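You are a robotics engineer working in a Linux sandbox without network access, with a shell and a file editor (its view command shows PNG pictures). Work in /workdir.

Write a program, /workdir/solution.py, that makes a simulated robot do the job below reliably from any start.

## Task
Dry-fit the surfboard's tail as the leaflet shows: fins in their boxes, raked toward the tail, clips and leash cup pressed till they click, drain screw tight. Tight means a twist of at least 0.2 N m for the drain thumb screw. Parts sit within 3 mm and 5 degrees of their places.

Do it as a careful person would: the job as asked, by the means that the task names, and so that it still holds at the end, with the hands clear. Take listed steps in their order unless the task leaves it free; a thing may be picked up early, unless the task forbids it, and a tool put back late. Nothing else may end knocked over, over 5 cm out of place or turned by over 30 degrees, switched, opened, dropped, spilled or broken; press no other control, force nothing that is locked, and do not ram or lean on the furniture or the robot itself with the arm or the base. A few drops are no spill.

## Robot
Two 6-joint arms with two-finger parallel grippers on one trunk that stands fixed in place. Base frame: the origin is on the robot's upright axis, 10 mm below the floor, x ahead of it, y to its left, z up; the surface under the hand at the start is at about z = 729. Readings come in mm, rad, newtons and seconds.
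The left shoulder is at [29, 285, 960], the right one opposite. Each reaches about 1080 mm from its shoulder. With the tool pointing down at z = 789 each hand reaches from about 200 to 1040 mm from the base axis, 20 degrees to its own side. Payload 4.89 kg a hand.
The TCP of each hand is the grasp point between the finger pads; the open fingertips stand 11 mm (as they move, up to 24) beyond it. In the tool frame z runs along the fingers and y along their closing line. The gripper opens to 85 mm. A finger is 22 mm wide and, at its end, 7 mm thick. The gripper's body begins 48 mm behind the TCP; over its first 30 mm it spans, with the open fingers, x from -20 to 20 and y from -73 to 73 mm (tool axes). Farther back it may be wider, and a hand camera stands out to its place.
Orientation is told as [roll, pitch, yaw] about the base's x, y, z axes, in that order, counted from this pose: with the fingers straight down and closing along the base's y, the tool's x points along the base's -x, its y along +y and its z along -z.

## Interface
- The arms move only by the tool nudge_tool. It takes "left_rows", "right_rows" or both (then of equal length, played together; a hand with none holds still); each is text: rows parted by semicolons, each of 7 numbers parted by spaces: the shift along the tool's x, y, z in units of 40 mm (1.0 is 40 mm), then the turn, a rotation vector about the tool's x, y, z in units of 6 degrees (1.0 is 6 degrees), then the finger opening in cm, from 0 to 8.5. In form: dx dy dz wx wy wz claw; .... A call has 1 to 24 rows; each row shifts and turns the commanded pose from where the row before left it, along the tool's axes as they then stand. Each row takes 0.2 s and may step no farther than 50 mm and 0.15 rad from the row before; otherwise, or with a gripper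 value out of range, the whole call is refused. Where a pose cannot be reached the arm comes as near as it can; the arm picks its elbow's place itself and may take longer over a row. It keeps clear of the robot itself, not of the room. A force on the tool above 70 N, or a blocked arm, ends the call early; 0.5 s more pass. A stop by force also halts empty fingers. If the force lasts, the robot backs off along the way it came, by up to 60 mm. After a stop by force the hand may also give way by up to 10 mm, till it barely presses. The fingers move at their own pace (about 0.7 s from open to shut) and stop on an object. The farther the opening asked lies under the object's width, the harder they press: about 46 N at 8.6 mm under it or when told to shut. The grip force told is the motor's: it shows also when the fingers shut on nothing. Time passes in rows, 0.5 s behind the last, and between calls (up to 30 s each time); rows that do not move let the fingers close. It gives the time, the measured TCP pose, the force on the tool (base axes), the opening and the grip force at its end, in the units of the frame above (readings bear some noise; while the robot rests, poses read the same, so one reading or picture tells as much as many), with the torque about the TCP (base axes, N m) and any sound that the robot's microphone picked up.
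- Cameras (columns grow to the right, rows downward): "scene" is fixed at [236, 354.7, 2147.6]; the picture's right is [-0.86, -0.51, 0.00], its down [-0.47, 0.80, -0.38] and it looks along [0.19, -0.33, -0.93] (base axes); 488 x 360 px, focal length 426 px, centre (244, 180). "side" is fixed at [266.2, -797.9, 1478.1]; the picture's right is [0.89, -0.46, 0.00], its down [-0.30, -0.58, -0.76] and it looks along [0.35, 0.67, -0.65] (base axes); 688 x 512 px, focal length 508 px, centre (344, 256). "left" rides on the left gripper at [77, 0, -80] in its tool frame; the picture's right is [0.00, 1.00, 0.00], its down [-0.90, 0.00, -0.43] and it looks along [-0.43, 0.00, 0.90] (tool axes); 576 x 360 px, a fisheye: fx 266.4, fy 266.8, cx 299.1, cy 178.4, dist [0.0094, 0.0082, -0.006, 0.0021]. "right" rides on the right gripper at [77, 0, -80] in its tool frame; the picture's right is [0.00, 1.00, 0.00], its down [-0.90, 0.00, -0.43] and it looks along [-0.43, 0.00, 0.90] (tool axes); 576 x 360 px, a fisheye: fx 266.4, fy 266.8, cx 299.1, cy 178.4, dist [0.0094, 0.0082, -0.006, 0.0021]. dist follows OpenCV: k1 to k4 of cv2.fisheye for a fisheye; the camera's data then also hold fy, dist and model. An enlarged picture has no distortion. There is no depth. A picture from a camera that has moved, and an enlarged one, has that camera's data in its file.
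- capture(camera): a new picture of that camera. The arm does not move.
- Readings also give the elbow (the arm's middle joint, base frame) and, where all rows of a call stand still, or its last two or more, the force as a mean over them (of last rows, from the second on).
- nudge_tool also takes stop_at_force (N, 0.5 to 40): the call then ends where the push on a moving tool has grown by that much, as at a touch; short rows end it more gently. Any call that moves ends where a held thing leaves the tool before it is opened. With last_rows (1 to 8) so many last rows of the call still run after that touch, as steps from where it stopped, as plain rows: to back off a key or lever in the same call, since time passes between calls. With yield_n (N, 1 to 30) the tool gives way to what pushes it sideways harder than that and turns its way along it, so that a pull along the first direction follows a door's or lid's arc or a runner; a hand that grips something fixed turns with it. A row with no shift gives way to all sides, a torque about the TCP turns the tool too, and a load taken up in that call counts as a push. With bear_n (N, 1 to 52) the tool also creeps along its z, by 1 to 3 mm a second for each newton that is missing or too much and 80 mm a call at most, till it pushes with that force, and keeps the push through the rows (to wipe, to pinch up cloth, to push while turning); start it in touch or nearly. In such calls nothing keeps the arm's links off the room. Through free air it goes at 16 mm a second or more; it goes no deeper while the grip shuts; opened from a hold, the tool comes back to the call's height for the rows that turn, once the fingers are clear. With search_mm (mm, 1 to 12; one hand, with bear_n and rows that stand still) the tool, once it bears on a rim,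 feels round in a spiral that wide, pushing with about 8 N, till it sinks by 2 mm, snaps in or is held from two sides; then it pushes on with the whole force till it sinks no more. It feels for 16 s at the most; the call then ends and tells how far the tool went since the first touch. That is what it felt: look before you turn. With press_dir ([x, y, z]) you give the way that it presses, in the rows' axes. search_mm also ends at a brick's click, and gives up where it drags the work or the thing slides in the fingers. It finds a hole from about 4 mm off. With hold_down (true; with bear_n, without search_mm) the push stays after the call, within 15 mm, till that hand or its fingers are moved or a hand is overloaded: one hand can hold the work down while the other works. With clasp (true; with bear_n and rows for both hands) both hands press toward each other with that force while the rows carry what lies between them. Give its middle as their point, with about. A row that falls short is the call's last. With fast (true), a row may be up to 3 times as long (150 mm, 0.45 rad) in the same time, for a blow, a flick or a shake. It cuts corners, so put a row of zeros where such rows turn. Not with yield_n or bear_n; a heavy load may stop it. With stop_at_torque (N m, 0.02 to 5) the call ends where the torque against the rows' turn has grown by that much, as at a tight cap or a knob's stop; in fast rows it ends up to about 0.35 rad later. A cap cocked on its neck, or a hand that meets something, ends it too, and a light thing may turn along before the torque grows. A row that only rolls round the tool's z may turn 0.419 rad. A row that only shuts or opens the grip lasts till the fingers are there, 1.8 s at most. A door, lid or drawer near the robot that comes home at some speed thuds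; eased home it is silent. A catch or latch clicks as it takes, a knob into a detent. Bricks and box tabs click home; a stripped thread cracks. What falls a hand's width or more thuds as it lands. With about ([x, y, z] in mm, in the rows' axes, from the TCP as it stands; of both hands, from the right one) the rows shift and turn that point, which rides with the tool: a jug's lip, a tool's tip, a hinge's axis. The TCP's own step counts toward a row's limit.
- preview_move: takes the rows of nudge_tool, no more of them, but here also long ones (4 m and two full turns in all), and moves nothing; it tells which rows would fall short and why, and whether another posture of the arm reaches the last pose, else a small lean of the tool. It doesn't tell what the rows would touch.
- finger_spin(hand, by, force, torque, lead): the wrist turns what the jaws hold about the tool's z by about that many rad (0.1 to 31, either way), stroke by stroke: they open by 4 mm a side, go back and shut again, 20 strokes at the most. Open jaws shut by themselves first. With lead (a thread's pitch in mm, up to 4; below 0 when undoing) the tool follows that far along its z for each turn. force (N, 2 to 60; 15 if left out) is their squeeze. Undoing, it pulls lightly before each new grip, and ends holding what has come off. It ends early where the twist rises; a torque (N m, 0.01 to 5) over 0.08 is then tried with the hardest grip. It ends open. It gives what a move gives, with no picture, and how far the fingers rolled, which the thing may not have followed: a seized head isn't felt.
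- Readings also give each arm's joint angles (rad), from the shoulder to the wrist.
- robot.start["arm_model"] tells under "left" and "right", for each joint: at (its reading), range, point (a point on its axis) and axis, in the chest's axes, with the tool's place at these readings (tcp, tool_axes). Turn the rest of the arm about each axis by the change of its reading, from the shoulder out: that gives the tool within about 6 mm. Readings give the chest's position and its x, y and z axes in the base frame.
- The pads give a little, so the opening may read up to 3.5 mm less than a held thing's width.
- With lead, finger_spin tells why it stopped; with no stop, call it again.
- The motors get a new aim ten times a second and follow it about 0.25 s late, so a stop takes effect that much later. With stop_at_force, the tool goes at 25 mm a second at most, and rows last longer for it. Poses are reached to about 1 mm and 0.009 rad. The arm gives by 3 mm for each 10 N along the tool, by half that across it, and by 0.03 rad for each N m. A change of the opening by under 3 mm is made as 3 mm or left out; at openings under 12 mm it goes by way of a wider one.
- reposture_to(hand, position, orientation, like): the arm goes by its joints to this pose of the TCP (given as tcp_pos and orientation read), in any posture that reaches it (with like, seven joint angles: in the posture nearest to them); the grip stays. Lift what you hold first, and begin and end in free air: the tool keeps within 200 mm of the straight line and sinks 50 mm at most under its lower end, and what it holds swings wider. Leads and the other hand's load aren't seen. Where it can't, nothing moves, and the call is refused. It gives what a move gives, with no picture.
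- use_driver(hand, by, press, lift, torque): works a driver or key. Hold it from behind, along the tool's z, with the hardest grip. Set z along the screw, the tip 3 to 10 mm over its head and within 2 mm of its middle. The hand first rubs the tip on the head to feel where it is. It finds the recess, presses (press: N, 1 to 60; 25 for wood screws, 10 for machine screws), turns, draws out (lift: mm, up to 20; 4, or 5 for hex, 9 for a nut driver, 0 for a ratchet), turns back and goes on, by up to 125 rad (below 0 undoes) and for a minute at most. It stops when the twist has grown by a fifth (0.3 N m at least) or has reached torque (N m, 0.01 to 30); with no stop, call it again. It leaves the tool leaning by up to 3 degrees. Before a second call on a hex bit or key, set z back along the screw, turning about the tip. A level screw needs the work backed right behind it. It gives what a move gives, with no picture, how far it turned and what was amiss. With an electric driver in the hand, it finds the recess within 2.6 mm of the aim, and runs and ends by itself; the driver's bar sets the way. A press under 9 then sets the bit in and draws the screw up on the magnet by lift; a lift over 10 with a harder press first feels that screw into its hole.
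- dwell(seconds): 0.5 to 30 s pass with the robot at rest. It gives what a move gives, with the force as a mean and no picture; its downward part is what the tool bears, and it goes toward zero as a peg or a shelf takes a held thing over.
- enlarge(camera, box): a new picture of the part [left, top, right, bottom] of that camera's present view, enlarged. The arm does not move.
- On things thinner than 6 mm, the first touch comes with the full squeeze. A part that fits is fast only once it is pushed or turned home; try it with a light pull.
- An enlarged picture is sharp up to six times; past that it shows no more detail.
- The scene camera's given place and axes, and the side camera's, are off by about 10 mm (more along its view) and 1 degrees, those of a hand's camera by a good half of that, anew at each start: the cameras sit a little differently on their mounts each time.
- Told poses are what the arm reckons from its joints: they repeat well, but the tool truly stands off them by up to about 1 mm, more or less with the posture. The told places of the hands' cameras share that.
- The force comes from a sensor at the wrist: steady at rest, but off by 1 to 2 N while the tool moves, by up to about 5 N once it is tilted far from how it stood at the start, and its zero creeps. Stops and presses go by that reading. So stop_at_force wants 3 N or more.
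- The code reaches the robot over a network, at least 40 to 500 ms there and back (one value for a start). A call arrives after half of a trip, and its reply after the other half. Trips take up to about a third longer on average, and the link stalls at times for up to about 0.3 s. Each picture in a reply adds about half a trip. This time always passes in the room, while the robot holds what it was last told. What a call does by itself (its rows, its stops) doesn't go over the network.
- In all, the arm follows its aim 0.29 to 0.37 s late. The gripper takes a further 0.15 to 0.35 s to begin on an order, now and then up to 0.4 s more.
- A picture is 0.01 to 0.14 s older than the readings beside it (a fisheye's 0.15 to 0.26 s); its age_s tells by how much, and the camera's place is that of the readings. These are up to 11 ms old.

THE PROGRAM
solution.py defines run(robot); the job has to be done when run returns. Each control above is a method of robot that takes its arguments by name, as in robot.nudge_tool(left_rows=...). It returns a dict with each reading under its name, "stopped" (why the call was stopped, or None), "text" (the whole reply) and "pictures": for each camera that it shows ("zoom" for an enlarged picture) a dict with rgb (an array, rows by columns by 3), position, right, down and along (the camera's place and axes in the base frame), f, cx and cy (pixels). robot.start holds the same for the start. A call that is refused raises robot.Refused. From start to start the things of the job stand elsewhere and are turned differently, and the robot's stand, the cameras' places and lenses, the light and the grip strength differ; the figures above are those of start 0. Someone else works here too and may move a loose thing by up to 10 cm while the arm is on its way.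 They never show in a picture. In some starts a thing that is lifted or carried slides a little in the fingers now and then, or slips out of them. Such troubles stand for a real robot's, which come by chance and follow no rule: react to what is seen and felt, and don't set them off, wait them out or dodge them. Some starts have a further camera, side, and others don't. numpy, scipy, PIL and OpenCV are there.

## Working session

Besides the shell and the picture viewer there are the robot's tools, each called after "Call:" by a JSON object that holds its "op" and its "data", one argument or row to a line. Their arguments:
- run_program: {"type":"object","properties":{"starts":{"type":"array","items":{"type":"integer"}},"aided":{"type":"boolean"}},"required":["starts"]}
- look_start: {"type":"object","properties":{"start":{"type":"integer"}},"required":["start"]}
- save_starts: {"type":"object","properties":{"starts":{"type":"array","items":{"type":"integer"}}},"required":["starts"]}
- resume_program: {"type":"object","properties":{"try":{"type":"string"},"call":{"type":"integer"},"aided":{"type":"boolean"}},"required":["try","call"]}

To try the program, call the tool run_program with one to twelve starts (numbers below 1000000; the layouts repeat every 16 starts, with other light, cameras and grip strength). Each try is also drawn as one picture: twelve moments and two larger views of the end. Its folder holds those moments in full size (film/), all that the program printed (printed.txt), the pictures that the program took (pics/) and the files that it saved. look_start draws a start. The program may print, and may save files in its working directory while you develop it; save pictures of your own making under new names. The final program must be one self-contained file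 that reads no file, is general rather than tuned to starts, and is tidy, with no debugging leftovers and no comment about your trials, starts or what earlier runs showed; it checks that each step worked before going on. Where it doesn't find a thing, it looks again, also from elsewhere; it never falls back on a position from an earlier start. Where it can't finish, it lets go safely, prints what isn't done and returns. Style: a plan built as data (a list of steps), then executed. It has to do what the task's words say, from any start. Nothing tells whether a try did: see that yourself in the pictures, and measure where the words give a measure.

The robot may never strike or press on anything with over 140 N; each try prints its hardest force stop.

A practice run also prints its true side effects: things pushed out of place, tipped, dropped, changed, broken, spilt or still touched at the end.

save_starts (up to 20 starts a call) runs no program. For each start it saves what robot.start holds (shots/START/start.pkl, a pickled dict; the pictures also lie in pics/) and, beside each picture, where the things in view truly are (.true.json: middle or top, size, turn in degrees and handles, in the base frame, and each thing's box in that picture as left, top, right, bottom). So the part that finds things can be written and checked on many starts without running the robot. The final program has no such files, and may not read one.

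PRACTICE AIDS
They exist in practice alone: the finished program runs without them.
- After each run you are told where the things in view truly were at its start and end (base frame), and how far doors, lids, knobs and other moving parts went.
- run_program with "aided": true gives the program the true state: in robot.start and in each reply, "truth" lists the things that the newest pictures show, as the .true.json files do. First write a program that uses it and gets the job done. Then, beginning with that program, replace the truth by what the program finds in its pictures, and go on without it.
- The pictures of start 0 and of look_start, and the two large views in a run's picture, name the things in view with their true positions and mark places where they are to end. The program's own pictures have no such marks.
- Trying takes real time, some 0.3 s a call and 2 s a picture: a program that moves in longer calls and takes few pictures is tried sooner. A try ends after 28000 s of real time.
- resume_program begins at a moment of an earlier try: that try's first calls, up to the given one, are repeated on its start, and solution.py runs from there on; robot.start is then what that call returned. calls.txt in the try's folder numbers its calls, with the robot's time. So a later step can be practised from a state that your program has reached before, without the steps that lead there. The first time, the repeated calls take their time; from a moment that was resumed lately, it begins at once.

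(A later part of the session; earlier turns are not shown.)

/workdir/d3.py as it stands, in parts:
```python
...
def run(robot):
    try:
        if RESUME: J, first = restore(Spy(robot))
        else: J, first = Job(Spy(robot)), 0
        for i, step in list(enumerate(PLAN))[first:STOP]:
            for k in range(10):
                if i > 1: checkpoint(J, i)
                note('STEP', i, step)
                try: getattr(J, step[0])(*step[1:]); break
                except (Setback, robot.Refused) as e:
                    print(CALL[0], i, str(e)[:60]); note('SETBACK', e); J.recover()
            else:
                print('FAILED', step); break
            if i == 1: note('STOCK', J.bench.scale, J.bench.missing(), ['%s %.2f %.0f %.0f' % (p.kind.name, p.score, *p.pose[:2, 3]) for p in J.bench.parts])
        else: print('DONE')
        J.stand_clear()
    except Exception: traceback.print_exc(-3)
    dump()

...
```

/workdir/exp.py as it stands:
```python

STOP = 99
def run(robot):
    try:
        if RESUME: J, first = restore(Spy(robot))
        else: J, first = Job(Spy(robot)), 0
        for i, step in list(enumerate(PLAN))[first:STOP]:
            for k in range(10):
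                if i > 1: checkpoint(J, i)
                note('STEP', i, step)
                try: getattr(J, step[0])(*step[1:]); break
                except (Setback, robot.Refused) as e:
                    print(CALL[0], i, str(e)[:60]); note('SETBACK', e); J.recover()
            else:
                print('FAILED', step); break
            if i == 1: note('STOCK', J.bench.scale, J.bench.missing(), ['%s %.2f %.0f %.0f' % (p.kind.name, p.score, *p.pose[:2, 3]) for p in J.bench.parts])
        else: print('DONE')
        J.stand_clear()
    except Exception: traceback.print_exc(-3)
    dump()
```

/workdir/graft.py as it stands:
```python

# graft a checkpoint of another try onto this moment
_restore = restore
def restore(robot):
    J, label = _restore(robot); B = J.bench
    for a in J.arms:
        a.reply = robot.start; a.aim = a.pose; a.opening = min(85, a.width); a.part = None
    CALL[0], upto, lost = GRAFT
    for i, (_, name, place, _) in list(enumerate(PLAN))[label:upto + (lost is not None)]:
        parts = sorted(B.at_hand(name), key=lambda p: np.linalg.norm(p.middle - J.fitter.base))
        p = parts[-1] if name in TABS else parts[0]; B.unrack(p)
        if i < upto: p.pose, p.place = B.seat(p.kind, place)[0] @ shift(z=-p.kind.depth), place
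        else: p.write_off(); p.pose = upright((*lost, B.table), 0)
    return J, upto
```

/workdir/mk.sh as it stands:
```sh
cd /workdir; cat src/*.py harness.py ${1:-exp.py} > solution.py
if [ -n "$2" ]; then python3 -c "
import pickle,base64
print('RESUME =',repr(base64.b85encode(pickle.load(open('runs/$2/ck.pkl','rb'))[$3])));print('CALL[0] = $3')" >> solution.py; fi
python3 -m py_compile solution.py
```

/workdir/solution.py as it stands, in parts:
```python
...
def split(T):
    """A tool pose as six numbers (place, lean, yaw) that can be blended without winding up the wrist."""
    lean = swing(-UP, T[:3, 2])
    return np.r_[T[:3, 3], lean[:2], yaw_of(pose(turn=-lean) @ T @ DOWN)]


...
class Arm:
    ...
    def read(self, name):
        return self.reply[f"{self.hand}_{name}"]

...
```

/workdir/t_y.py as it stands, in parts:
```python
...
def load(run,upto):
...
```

```bash
cd /workdir && awk '$1>=1094 && $1<=1104' runs/070_start163/log.txt | cut -c1-150; grep '> pick' runs/070_start163/log.txt | cut -c1-130;  grep -i 'force\|70 N' runs/070_start163/log.txt | cut -c1-200; grep -n '"clip"' src/c_kit.py | cut -c1-200; grep -n "self.points = " -B1 -A2 src/c_kit.py; python3 -c "
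import cv2; im=cv2.imread('runs/070_start163/snaps.png'); cv2.imwrite('v/m.png',im[:380,:760])"
```

```text
1094 SEEK clip 0.78 [676.80 -31.83 720.31 | 1492 613 611] 0.89
1094 > pick clip [676.80 -31.83 720.31 | 1492 613 611] right [3.47 27.93 17.73 | 1319 1134 -1319] 43.748302011331184 False
1095    . nudge r t=3211  [692.3 -42.1 808.1] F [ 0.1 -0.7  1. ] w 44.5  
1096 LOOK 0.78 [-0.20 -0.76 0.31 | -1 9 0]
1097    . nudge r t=3213  [694.4 -40.1 766.7] F [ 0.  -1.2  2.2] w 44.5  
1098    . nudge r t=3215 stop=6 [692.6 -41.8 747.2] F [ 1.1 -0.5  1.8] w 44.5  
1099    . nudge r t=3217  [692.9 -41.4 751.4] F [-0.5 -0.2 10.8] w 0.0  
1100    . nudge r t=3219  [692.9 -41.6 750.9] F [-0.4 -0.5  1.5] w 43.7  
1101    . nudge r t=3220  [693.9 -41.2 762.5] F [ 0.4 -0.8  0.7] w 43.7  
1102    . nudge r t=3222  [693.3 -40.1 766.6] F [ 0.7 -1.   1.3] w 43.7  
1104 SETBACK the fingers did not close on the clip
1104 CHECKPOINT 18
1104 STEP 18 ('fit', 'clip', 'rear right', 'click')
1104 > seek clip [676.88 -32.18 719.54 | 1489 620 618] rear right
1094 > pick clip [676.80 -31.83 720.31 | 1492 613 611] right [3.47 27.93 17.73 | 1319 1134 -1319] 43.748302011331184 False
1110 > pick clip [667.46 -40.16 720.03 | 1483 616 618] right [3.47 27.93 17.73 | 1319 1134 -1319] 43.748302011331184 False
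1125 > pick clip [657.88 -48.55 720.16 | 1483 617 620] right [3.47 27.93 17.73 | 1319 1134 -1319] 43.748302011331184 False
1140 > pick clip [648.93 -57.29 719.97 | 1489 625 622] right [3.47 27.93 17.73 | 1319 1134 -1319] 43.748302011331184 False
1155 > pick clip [640.13 -65.36 720.13 | 1487 632 629] right [3.47 27.93 17.73 | 1319 1134 -1319] 43.748302011331184 False
1170 > pick clip [631.64 -74.05 720.85 | 1547 665 624] right [3.47 27.93 17.73 | 1319 1134 -1319] 43.748302011331184 False
1185 > pick clip [622.20 -82.39 721.28 | 1570 621 579] right [3.47 27.93 17.73 | 1319 1134 -1319] 43.748302011331184 False
1200 > pick clip [610.52 -91.80 721.13 | 1580 602 606] right [3.47 27.93 17.73 | 1319 1134 -1319] 43.748302011331184 False
1215 > pick clip [598.46 -100.33 720.09 | 1477 639 642] right [3.47 27.93 17.73 | 1319 1134 -1319] 43.748302011331184 False
1230 > pick clip [591.94 -109.25 720.28 | 1487 638 630] right [-3.47 27.93 17.73 | 1098 1276 -1098] 43.748302011331184 False
17:PASSABLE = ("clip", *TABS)      # these have room for the fingers of both hands
19:RAIL_FEET = {"screw": 7.5, "clip": 9.5}     # how high above the table these stand in their rail
21:         "small fin": 2, "large fin": 2, "keel": 1, "clip": 5, "rack": 1}
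25:PROPPED = {"clip": [(0, 0.77, 0)], "screw": [(0, 0.96, 0)]}     # these can also rest aslant, on shank and head
116:        edges = [solid.silhouette(eye, 1.5 if self.name == "clip" else None) for solid in self.solids]
267:        Kind("clip", [solid(13.2, 8.2, 0, 10, 0.5), solid(34, 16, 10, 24.3, 1.8)], 10 * scale, (25, 15, 0.5)),
88-    def __post_init__(self):
89:        self.points = np.vstack([solid.points() for solid in self.solids])
90-        if self.blade is not None:
91-            outline = self.blade[:, ::2].astype(np.float32)
--
93-                     if cv2.pointPolygonTest(outline, (p[0], p[2]), False) > 0]
94:            self.points = np.vstack([self.points, inner, self.rim()[:, :3]])
95-        self.body = self.solids[-1]
96-        self.low, self.high = self.points.min(0), self.points.max(0)
```

```bash
cd /workdir && grep -i 'stopped\|TOUCH' runs/070_start163/log.txt | cut -c1-220; python3 - <<'E'
import re
L=open('/workdir/runs/070_start163/log.txt').read().split('\n')
for i,l in enumerate(L):
    m=re.search(r'F \[([^\]]*)\]',l)
    if m and max(abs(float(v)) for v in m.group(1).split())>15: print(l[:130])
E
(cat exp.py graft.py; echo "STOP=19; GRAFT=(944,18,(640,-120)); snap_after('close_on', radius=60)") > d3.py; sh mk.sh d3.py 069_start163 $(python3 -c "
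import pickle;print(min(pickle.load(open('runs/069_start163/ck.pkl','rb'))))"); sed -i 's/for k in range(10):$/for k in range(2):/' solution.py; awk '$1>=940 && $1<=946' runs/068_start163/calls.txt
```

```text
940 2721.3 s nudge_tool
941 2723.2 s nudge_tool
942 2725.8 s nudge_tool
943 2727.3 s nudge_tool
944 2728.9 s nudge_tool
945 2732.9 s nudge_tool
946 2733.0 s enlarge
```

Call:
{"op": "resume_program", "data": {
  "try": "068_start163",
  "call": 944
}}

```text
start 163: the program ran to its end; ended at 2834 s after 44 calls; force stops 1, the hardest at 70 N; side effects: none; picture: runs/071_start163/film.png
truly, at the start (base frame, mm): long fin box middle [724.0, 12.0, 724.0], turned -91.0 degrees; keel fin middle [852.0, -210.0, 810.0], turned 101.0 degrees; short fin box middle [563.0, 4.0, 724.0], turned -79.0 degrees; small side fin middle [641.0, -250.0, 780.0], turned 101.0 degrees; short fin box middle [837.0, 15.0, 724.0], turned -81.0 degrees; small side fin middle [694.0, -240.0, 780.0], turned 101.0 degrees; medium fin box middle [785.0, 25.0, 724.0], turned -83.0 degrees; large side fin middle [747.0, -231.0, 790.0], turned 101.0 degrees; medium fin box middle [660.0, -30.0, 724.0], turned -85.0 degrees; large side fin middle [800.0, -221.0, 790.0], turned 101.0 degrees; drain collar middle [458.0, 240.0, 724.0], turned -69.0 degrees; lock clip middle [523.0, -268.0, 734.0], turned -82.0 degrees; lock clip middle [516.0, -216.0, 734.0], turned -82.0 degrees; lock clip middle [508.0, -165.0, 734.0], turned -82.0 degrees; lock clip middle [500.0, -114.0, 734.0], turned -82.0 degrees; lock clip middle [493.0, -63.0, 734.0], turned -82.0 degrees
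truly, at the end (base frame, mm): long fin box middle [639.0, 341.0, 786.0], turned -84.0 degrees; keel fin middle [643.0, 313.0, 869.0], turned 96.0 degrees; short fin box middle [529.0, 313.0, 786.0], turned -84.0 degrees; small side fin middle [532.0, 284.0, 839.0], turned 96.0 degrees; short fin box middle [754.0, 338.0, 786.0], turned -84.0 degrees; small side fin middle [757.0, 310.0, 839.0], turned 96.0 degrees; medium fin box middle [793.0, 503.0, 786.0], turned -84.0 degrees; large side fin middle [458.0, 436.0, 849.0], turned 97.0 degrees; medium fin box middle [454.0, 466.0, 786.0], turned -84.0 degrees; large side fin middle [797.0, 473.0, 849.0], turned 97.0 degrees; drain collar middle [619.0, 526.0, 786.0], turned -141.0 degrees; lock clip middle [523.0, -268.0, 734.0], turned -82.0 degrees; lock clip middle [749.0, 385.0, 800.0], turned 96.0 degrees; lock clip middle [523.0, 360.0, 800.0], turned -84.0 degrees; lock clip middle [787.0, 561.0, 800.0], turned -83.0 degrees; lock clip middle [448.0, 523.0, 800.0], turned -84.0 degrees
DONE
```

```bash
cd /workdir && ls && wc -l src/*.py && cat final.sh mk.sh && cat src/e_bench.py
```

```text
__pycache__
an1.py
ba0.py
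ba1.py
bak
base0.py
base1.py
cal.py
common.py
d2.py
d3.py
dev.py
dims.py
drop.py
ed.py
ev.sh
exp.py
final.sh
graft.py
harness.py
lg.sh
mk.sh
mont.py
off1.py
old
pics
pp.py
runs
shots
show.py
solution.py
src
st2.py
start0
stats.py
sv.pkl
t_blob.py
t_board.py
t_cal.py
t_cal2.py
t_dim.py
t_edge.py
t_ex.py
t_fin.py
t_fin2.py
t_h2.py
t_hand.py
t_miss.py
t_plan.py
t_rack.py
t_rim.py
t_rim2.py
t_seat.py
t_spot.py
t_stock.py
t_x.py
t_y.py
v
vis0.py
   138 src/a_geom.py
   234 src/b_vision.py
   340 src/c_kit.py
   241 src/d_arm.py
   298 src/e_bench.py
   139 src/f_grasps.py
   752 src/g_job.py
  2142 total
cd /workdir; cat src/*.py | grep -v '#DBG' > solution.py; python3 -m py_compile solution.py
cd /workdir; cat src/*.py harness.py ${1:-exp.py} > solution.py
if [ -n "$2" ]; then python3 -c "
import pickle,base64
print('RESUME =',repr(base64.b85encode(pickle.load(open('runs/$2/ck.pkl','rb'))[$3])));print('CALL[0] = $3')" >> solution.py; fi
python3 -m py_compile solution.py


# --------------------------------------------------------------- the bench

WELL_SEEN = 0.7
BACK = 390.0                    # farther than this behind the board's stringer there may be other furniture
MIDWAY = (700, -150)            # where both hands reach well
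COMPASS = circle(2, count=24)[:, :3]        # level directions
LOOKOUTS = lattice((-760, -150, 0), (160, 210, 0), 230)     # in the board's frame


@dataclass(eq=False)
class Part:
    kind: Kind
    pose: np.ndarray                # where it was last seen or let go
    score: float = 1.0              # how well it was seen; 0 when it has gone missing
    place: str = None               # where on the board it has been fitted
    fallen: bool = False            # whether it may lie on any of its faces
    searches: int = 0               # how often the whole table has been searched for it in vain

    @property
    def middle(self):
        return apply(self.pose, self.kind.middle)

    @property
    def points(self):
        return apply(self.pose, self.kind.points)

    def distance(self, points):
        return distances(apply(inv(self.pose), points), np.array([(self.kind.low, self.kind.high)]))[0]

    def write_off(self):
        self.score, self.place, self.fallen = 0, None, True


class Bench:
    """What is known of the things on the table."""

    def __init__(self, board, scale):
        self.board, self.scale = board, scale
        self.table = board[2, 3] - BOARD_HEIGHT * scale
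        self.back = pose(turn=(np.pi / 2, 0, 0)) @ shift(y=BACK) @ inv(board)       # to z: how far before that limit
        self.kit = make_kit(scale)
        self.parts = [Part(self.kit[name], board, 0) for name in STOCK if name not in TABS for _ in range(STOCK[name])]
        self.racked = {y: Part(self.kit[name], None) for y, name in RACK_SLOTS.items()}
        x, y, z = lattice((-190, -250, -30), (400, 250, 0), 10).T
        hull = np.c_[x, y * np.interp(x, *BOARD_OUTLINE.T) / 250, z][(z == 0) | (abs(y) == 250) | (x == -190)]
        self.furniture = {"board": apply(board, hull * scale)}
        self.hull = None                        # the outline of what is known of the table
        self.spots = np.zeros((0, 3))           # places on it where something could be set down
        self.finds = []                         # where lost parts seemed to be, since one was last taken

    def cloud(self, *without):
        """Points on everything that the arms have to keep clear of."""
        return np.vstack([*self.furniture.values(),
                          *(part.points for part in self.parts if part.score and part not in without)])

    def screen(self):
        """Points on the tall things, which may hide others."""
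        fins = [part for part in self.parts if part.kind.blade is not None and part.score]
        return np.vstack([self.furniture["board"], *(fin.points[::2] for fin in fins)])

    def lookouts(self, focus):
        """Points on the table from which to look around, from focus outward."""
        points = [focus, *apply(self.board, LOOKOUTS * self.scale)]
        return [np.r_[point[:2], self.table] for point in sorted(points, key=lambda p: np.linalg.norm(p - focus))]

    def search_views(self, focus):
        """Lookouts with slants: from the side, an upright fin shows its face and the board hides less."""
        slants = (np.zeros(2), 0.6 * self.board[:2, 0], -0.6 * self.board[:2, 1])
        views = itertools.product(self.lookouts(focus), slants)
        return sorted(views, key=lambda view: np.linalg.norm((view[0] - focus)[:2]) * (1 + 2 * view[1].any()))

    def floor(self, point):
        """The height of the board's top where the point lies over the board, else that of the table."""
        x, y, z = apply(inv(self.board), point) / self.scale
        return self.board[2, 3] if abs(y) < np.interp(x, *BOARD_OUTLINE.T, left=0) and z > -30 else self.table

    def overhangs(self, points, margin=6.0):
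        """Whether the board hangs over any of the points, or nearly."""
        x, y, z = (apply(inv(self.board), points) / self.scale).T
        return ((abs(y) - margin < np.interp(x + margin, *BOARD_OUTLINE.T, left=-margin)) & (z < -30)).any()

    def loose(self, name=None):
        return [part for part in self.parts if not part.place and name in (None, part.kind.name)]

    def at_hand(self, name):
        """The loose parts of that kind to take next: any that has fallen comes before the others."""
        parts = [part for part in self.loose(name) if part.score]
        if not parts:
            raise Setback(f"no loose {name} was found")
        return [part for part in parts if part.fallen] or parts

    def missing(self):
        """The kinds of which some part that should stand as it came has not been seen well."""
        known = [part.kind.name for part in self.parts if part.score > WELL_SEEN or part.fallen]
        return [name for name, count in STOCK.items() if known.count(name) < count]

    def take_stock(self, shot, centre):
        """Note the things around centre that stand as they came, on the table or in the rail."""
        sightings = [part for part in self.loose() if part.kind.blade is None and not part.fallen]
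        self.parts = [part for part in self.parts if part not in sightings]
        for part in sightings:
            in_view = part.kind.name in HOSTS and shot.shows(part.points[::7]).all()
            if in_view and part.kind.measure([shot], part.pose, shift(*part.middle), LEVEL)[1] < 0.3:
                part.score = 0
        for kind in [self.kit[name] for name in self.missing() if name not in TABS]:
            foot = centre + RAIL_FEET.get(kind.name, 0) * self.scale * UP
            found = kind.spot(shot, foot, 230, STOCK[kind.name] + 2)
            sightings += [Part(kind, T, share) for T, share in found if share > 0.45]
        # The screw has nothing but its outline to go by, so the cup could pass for it.
        for part in sorted(sightings, key=lambda part: part.score * (-0.75 if part.kind.name == "screw" else -1)):
            rivals = [other for other in self.parts if other.kind.blade is None and other.score and part.score]
            if (sum(other.kind is part.kind for other in self.parts) < STOCK[part.kind.name]
                    and all(other.distance(np.vstack([part.points, part.middle])) > -2 for other in rivals)):
                self.parts.append(part)
        self.fill_rack()

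    def guesses(self, shot, centre, kind):
        """Where around centre a part of that kind may lie, any way up; the best first."""
        def plausible(T):
            return self.is_new(Part(kind, T)) and shot.shows(apply(T, kind.points[::7])).mean() > 0.25

        if kind.blade is not None:
            found = kind.spot_fins(shot)
        else:
            found = [(T, share) for level, face in itertools.product((self.table, self.board[2, 3]), kind.looks)
                     for T, share in kind.spot(shot, np.r_[centre[:2], level], 200, 5, face, plausible)
                     if self.floor(apply(T, kind.middle)) == level]
        return sorted(filter(self.is_new, (Part(kind, *fit) for fit in found)), key=lambda guess: -guess.score)

    def likenesses(self, guess, place):
        """Poses, each with how deep it is sunk, that could pass for the guess from above."""
        kind, (mouth, _) = guess.kind, self.seat(guess.kind, place)
        foot, turns = np.r_[guess.middle[:2], self.floor(guess.middle)], np.arange(12 * kind.body.round) * np.pi / 6
        others = [(upright(foot, turn) @ kind.resting(face), -1) for face in kind.looks for turn in turns]
        if np.linalg.norm((foot - mouth[:3, 3])[:2]) < 15:
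            others += [(mouth @ upright(-depth * UP, turn), depth)
                       for depth in kind.depth * np.array([0.4, 0.7, 1]) for turn in (0, *turns / 2)]
        return others

    def is_new(self, sighting):
        """Whether a sighting is no known part, and neither floats nor is sunk, other than upright in the board."""
        kind, points = sighting.kind, sighting.points
        floor, known = self.floor(sighting.middle), [part for part in self.parts if part.score]
        height, seated = points[:, 2].min() - floor, floor > self.table and tilt_of(sighting.pose) < 0.3
        deepest = 4 if kind.high[0] < 25 and not seated else 7 if kind.name in RAIL_FEET else 60
        proud = 8 if kind.name in HOSTS and not seated else 2       # an empty pocket looks like a box's underside
        if self.inland(sighting.middle) < -150 or height < -deepest or points[:, 2].max() < floor + proud:
            return False
        if sum(np.linalg.norm(sighting.middle - find) < 8 for find in self.finds) > 2:      # never came to anything
            return False
        if height > 4 and kind.blade is None:
            props = [cloud for name, cloud in self.furniture.items() if name != "leaflet"]
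            if sighting.distance(np.vstack(props + [part.points for part in known])) > 8:
                return False
        return all(part.distance([sighting.middle]) > 15 * (part.kind is kind and kind.name in TABS) for part in known)

    def note_found(self, part, T, place):
        """Note where a lost part is; it may have dropped into its seat at place, or back into the rack."""
        kind, (rack,) = part.kind, self.loose("rack")
        if kind.name in UNKEYED:        # with its y axis level, so are the closing lines of some of its grasps
            T = T @ pose(turn=np.arctan2(T[2, 1], T[2, 0]) * UP)
        part.pose, part.score, part.fallen = T, 1.0, True
        self.finds.append(part.middle)

        def stands_in(mouth):
            foot = inv(mouth) @ T
            turn = wrap(yaw_of(foot), np.pi if kind.blade is None else 2 * np.pi) * (kind.name not in UNKEYED)
            return np.hypot(*foot[:2, 3]) < 5 and foot[2, 3] < -4 and tilt_of(foot) < 0.25 and abs(turn) < 0.08

        mouth, _ = self.seat(kind, place)
        if stands_in(mouth):
            part.pose, part.place = mouth @ shift(z=-kind.depth), place
        for y, name in RACK_SLOTS.items():
            slot = rack.pose @ shift(0, y * self.scale, rack.kind.high[2])
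            if name == kind.name and y not in self.racked and stands_in(slot):
                self.racked[y], part.fallen = part, False

    def note_rail(self):
        """The rail is where the screw and the clips stand."""
        tops = [apply(part.pose, lattice((-27, -27, 0), (27, 27, 0), 6) + part.kind.body.low[2] * UP)
                for part in self.loose() if part.kind.name in RAIL_FEET and part.score and not part.fallen]
        known = self.furniture.get("rail", np.zeros((1, 3)))
        if tops and max(np.linalg.norm(known - top.mean(0), axis=1).min() for top in tops) > 10:
            self.furniture["rail"] = np.vstack(tops)

    def note_table(self):
        """The table reaches at least as far as the things on it, and the leaflet is propped up behind the boxes."""
        boxes = np.vstack([part.points for part in self.parts if part.kind.name in HOSTS])
        back = apply(inv(self.board), boxes)[:, 1].min() - 25
        x, _, z = lattice((-465, 0, 0), (20, 0, 280), 18).T
        self.hull = cv2.convexHull(self.cloud()[:, :2].astype(np.float32))
        floor = shift(z=self.table - self.board[2, 3]) @ self.board
        self.furniture["leaflet"] = apply(floor, np.c_[x, back - 0.58 * z, z])
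        self.spots = np.array([spot for spot in apply(floor, lattice((-560, back, 0), (-100, 260, 0), 22))
                               if self.inland(spot) > 35])

    def inland(self, point):
        """How far a point is at least from the table's edges."""
        return cv2.pointPolygonTest(self.hull, point[:2], True)

    def fitted(self, names, place):
        return next((part for part in self.parts if part.place == place and part.kind.name in names), None)

    def fill_rack(self):
        """Put the fins that have not been taken yet where the rack now stands."""
        rack, = self.loose("rack")
        for y, fin in self.racked.items() if rack.score else ():
            fin.pose = rack.pose @ shift(0, y * self.scale, rack.kind.high[2] - fin.kind.depth)
            if fin not in self.parts:
                self.parts.append(fin)

    def note_leans(self, shot):
        """See how far each fin leans in its slot."""
        leans = np.linspace(-0.2, 0.2, 21)
        for fin in self.racked.values():
            shares = np.array([fin.kind.colour_share(shot, fin.pose @ pose(turn=(lean, 0, 0))) for lean in leans])
            fin.pose = fin.pose @ pose(turn=(leans[shares > shares.max() - 0.02].mean(), 0, 0))
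            note('RACK', '%.2f' % shares.max(), leans[shares > shares.max() - 0.02])  #DBG

    def unrack(self, fin):
        self.racked = {y: other for y, other in self.racked.items() if other is not fin}

    def room(self, arm, T, opening, cloud, load=None):
        """The room to spare around an arm with its tool at T, and around its load (kind, grasp)."""
        blocks = hand_blocks(opening)
        blocks[0:8:2, 0, 1] = blocks[1:8:2, 1, 1] = 0       # nothing else may stand between the fingers either
        bottom = lowest(T, opening)
        near = cloud[cloud[:, 2] > bottom - 30]
        near = near[abs(near - T[:3, 3]).max(1) < 220]
        wrist = arm.wrist_points(T)
        links = np.vstack([wrist, np.linspace(wrist[2], arm.base, 12)[1:6]])
        high = cloud[cloud[:, 2] > links[:, 2].min() - 110]
        room = [*(distances(apply(inv(T), near), blocks) - HAND_MARGINS), bottom - self.table,
                lowest(self.back @ T, opening), links[:, 2].min() - self.table - 80,
                np.linalg.norm(high[:, None] - links, axis=2).min(initial=1e3) - 80]
        if load:
            kind, held = load[0], T @ inv(load[1])
            bottom = apply(held, kind.points)[:, 2].min()
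            near = cloud[cloud[:, 2] > bottom - 30]
            room += [*distances(apply(inv(held), near), np.array([(kind.low, kind.high)])), bottom - self.table - 22]
        return min(room)

    def resting_places(self, part, grasp, over):
        """Tool poses, like over but shifted and turned, that set a held part on the table; the most open first."""
        kind, things, places = part.kind, cKDTree(self.cloud(part)[:, :2]), []
        for yaw in np.arange(16) * np.pi / 8:
            T = pose(turn=yaw * UP) @ over
            outline = apply(T @ inv(grasp), kind.points[::len(kind.points) // 40])
            clear = things.query((self.spots[:, None] + outline)[..., :2], distance_upper_bound=60)[0].min(1)
            costs = 600 / np.clip(clear - 6, 1, 54) + np.linalg.norm(self.spots[:, :2] - MIDWAY, axis=1) / 50
            places += [(cost + awkwardness(T), shift(*spot) @ T)
                       for cost, spot in zip(costs[clear > 10], self.spots[clear > 10])]
        return [T for _, T in sorted(places, key=lambda place: place[0])[:1500]]

    def lanes(self, start, target):
        """Pairs of tool poses that lead from behind the tail, beside the keel, to a target over the board."""
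        (behind, _, _), (x, y, _) = apply(inv(self.board), [start[:3, 3], target[:3, 3]])
        height = max(min(start[2, 3], target[2, 3]), self.table + 85) - self.board[2, 3]
        if behind < -200 < x:
            for turn in (0, np.pi / 2, -np.pi / 2):
                stops = apply(self.board, [(-230, np.copysign(65, y), height), (x, np.copysign(65, y), height)])
                yield [upright(stop, turn) @ shift(*-target[:3, 3]) @ target for stop in stops]

    def exposure(self, way):
        """A measure of how long, how high and how near to the table's edges a way runs."""
        places = np.array([T[:3, 3] for T in way])
        risks = (places[:, 2] - TIP - self.table) * (1 + (apply(inv(self.board), places)[:, 1] / 150) ** 2)
        return np.linalg.norm(np.diff(places, axis=0), axis=1) @ risks[1:]

    def ways_out(self, part):
        """The level shifts that are open to a part; first those that bring it farthest from things and table edges."""
        points, cloud = part.points[::3], self.cloud(part)
        around = cloud[(cloud[:, 2] > points[:, 2].min() + 2.5) & (abs(cloud - part.middle).max(1) < 300)]
        outline, overhang = cKDTree(points[:, :2]), 0.4 * np.clip(around[:, 2] - points[:, 2].max(), 0, 150)
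        tightest, ways = outline.query(around[:, :2])[0].min(initial=3) - 1, []
        for direction in COMPASS:
            for length in range(10, 90, 10):
                gaps = outline.query((around - length * direction)[:, :2])[0]
                if gaps.min(initial=3) < tightest:
                    break
                inland = self.inland(part.middle + length * direction)
                ways.append(((gaps - overhang).min(initial=25) + min(inland, 60) - length / 20, length * direction))
        return [way for _, way in sorted(ways, key=lambda way: -way[0])]

    def seat(self, kind, place):
        """The pose of the opening that takes a part, and the edges by which it is seen."""
        x, y, size = np.multiply({**POCKETS, **HOLES}[place], self.scale)
        mouth = self.board @ shift(x, y)
        host = self.fitted(HOSTS, place)
        if kind.name in HOSTS:
            pocket = rectangle(size + 0.85, 30 * self.scale + 0.85, 1, corner=3.5)
            return mouth, pocket if place in POCKETS else circle(size + 0.55, 1)
        ahead = size / 2 - SOCKET * self.scale if kind.name == "clip" else 0.0
        edges = moved(shift(-ahead, 0, -host.kind.high[2]), host.kind.marks)
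        mouth = mouth @ shift(ahead, 0, host.pose[2, 3] + host.kind.high[2] - mouth[2, 3])
        return mouth, edges[abs(edges[:, 0]) < 9] if kind.name == "clip" else edges
```

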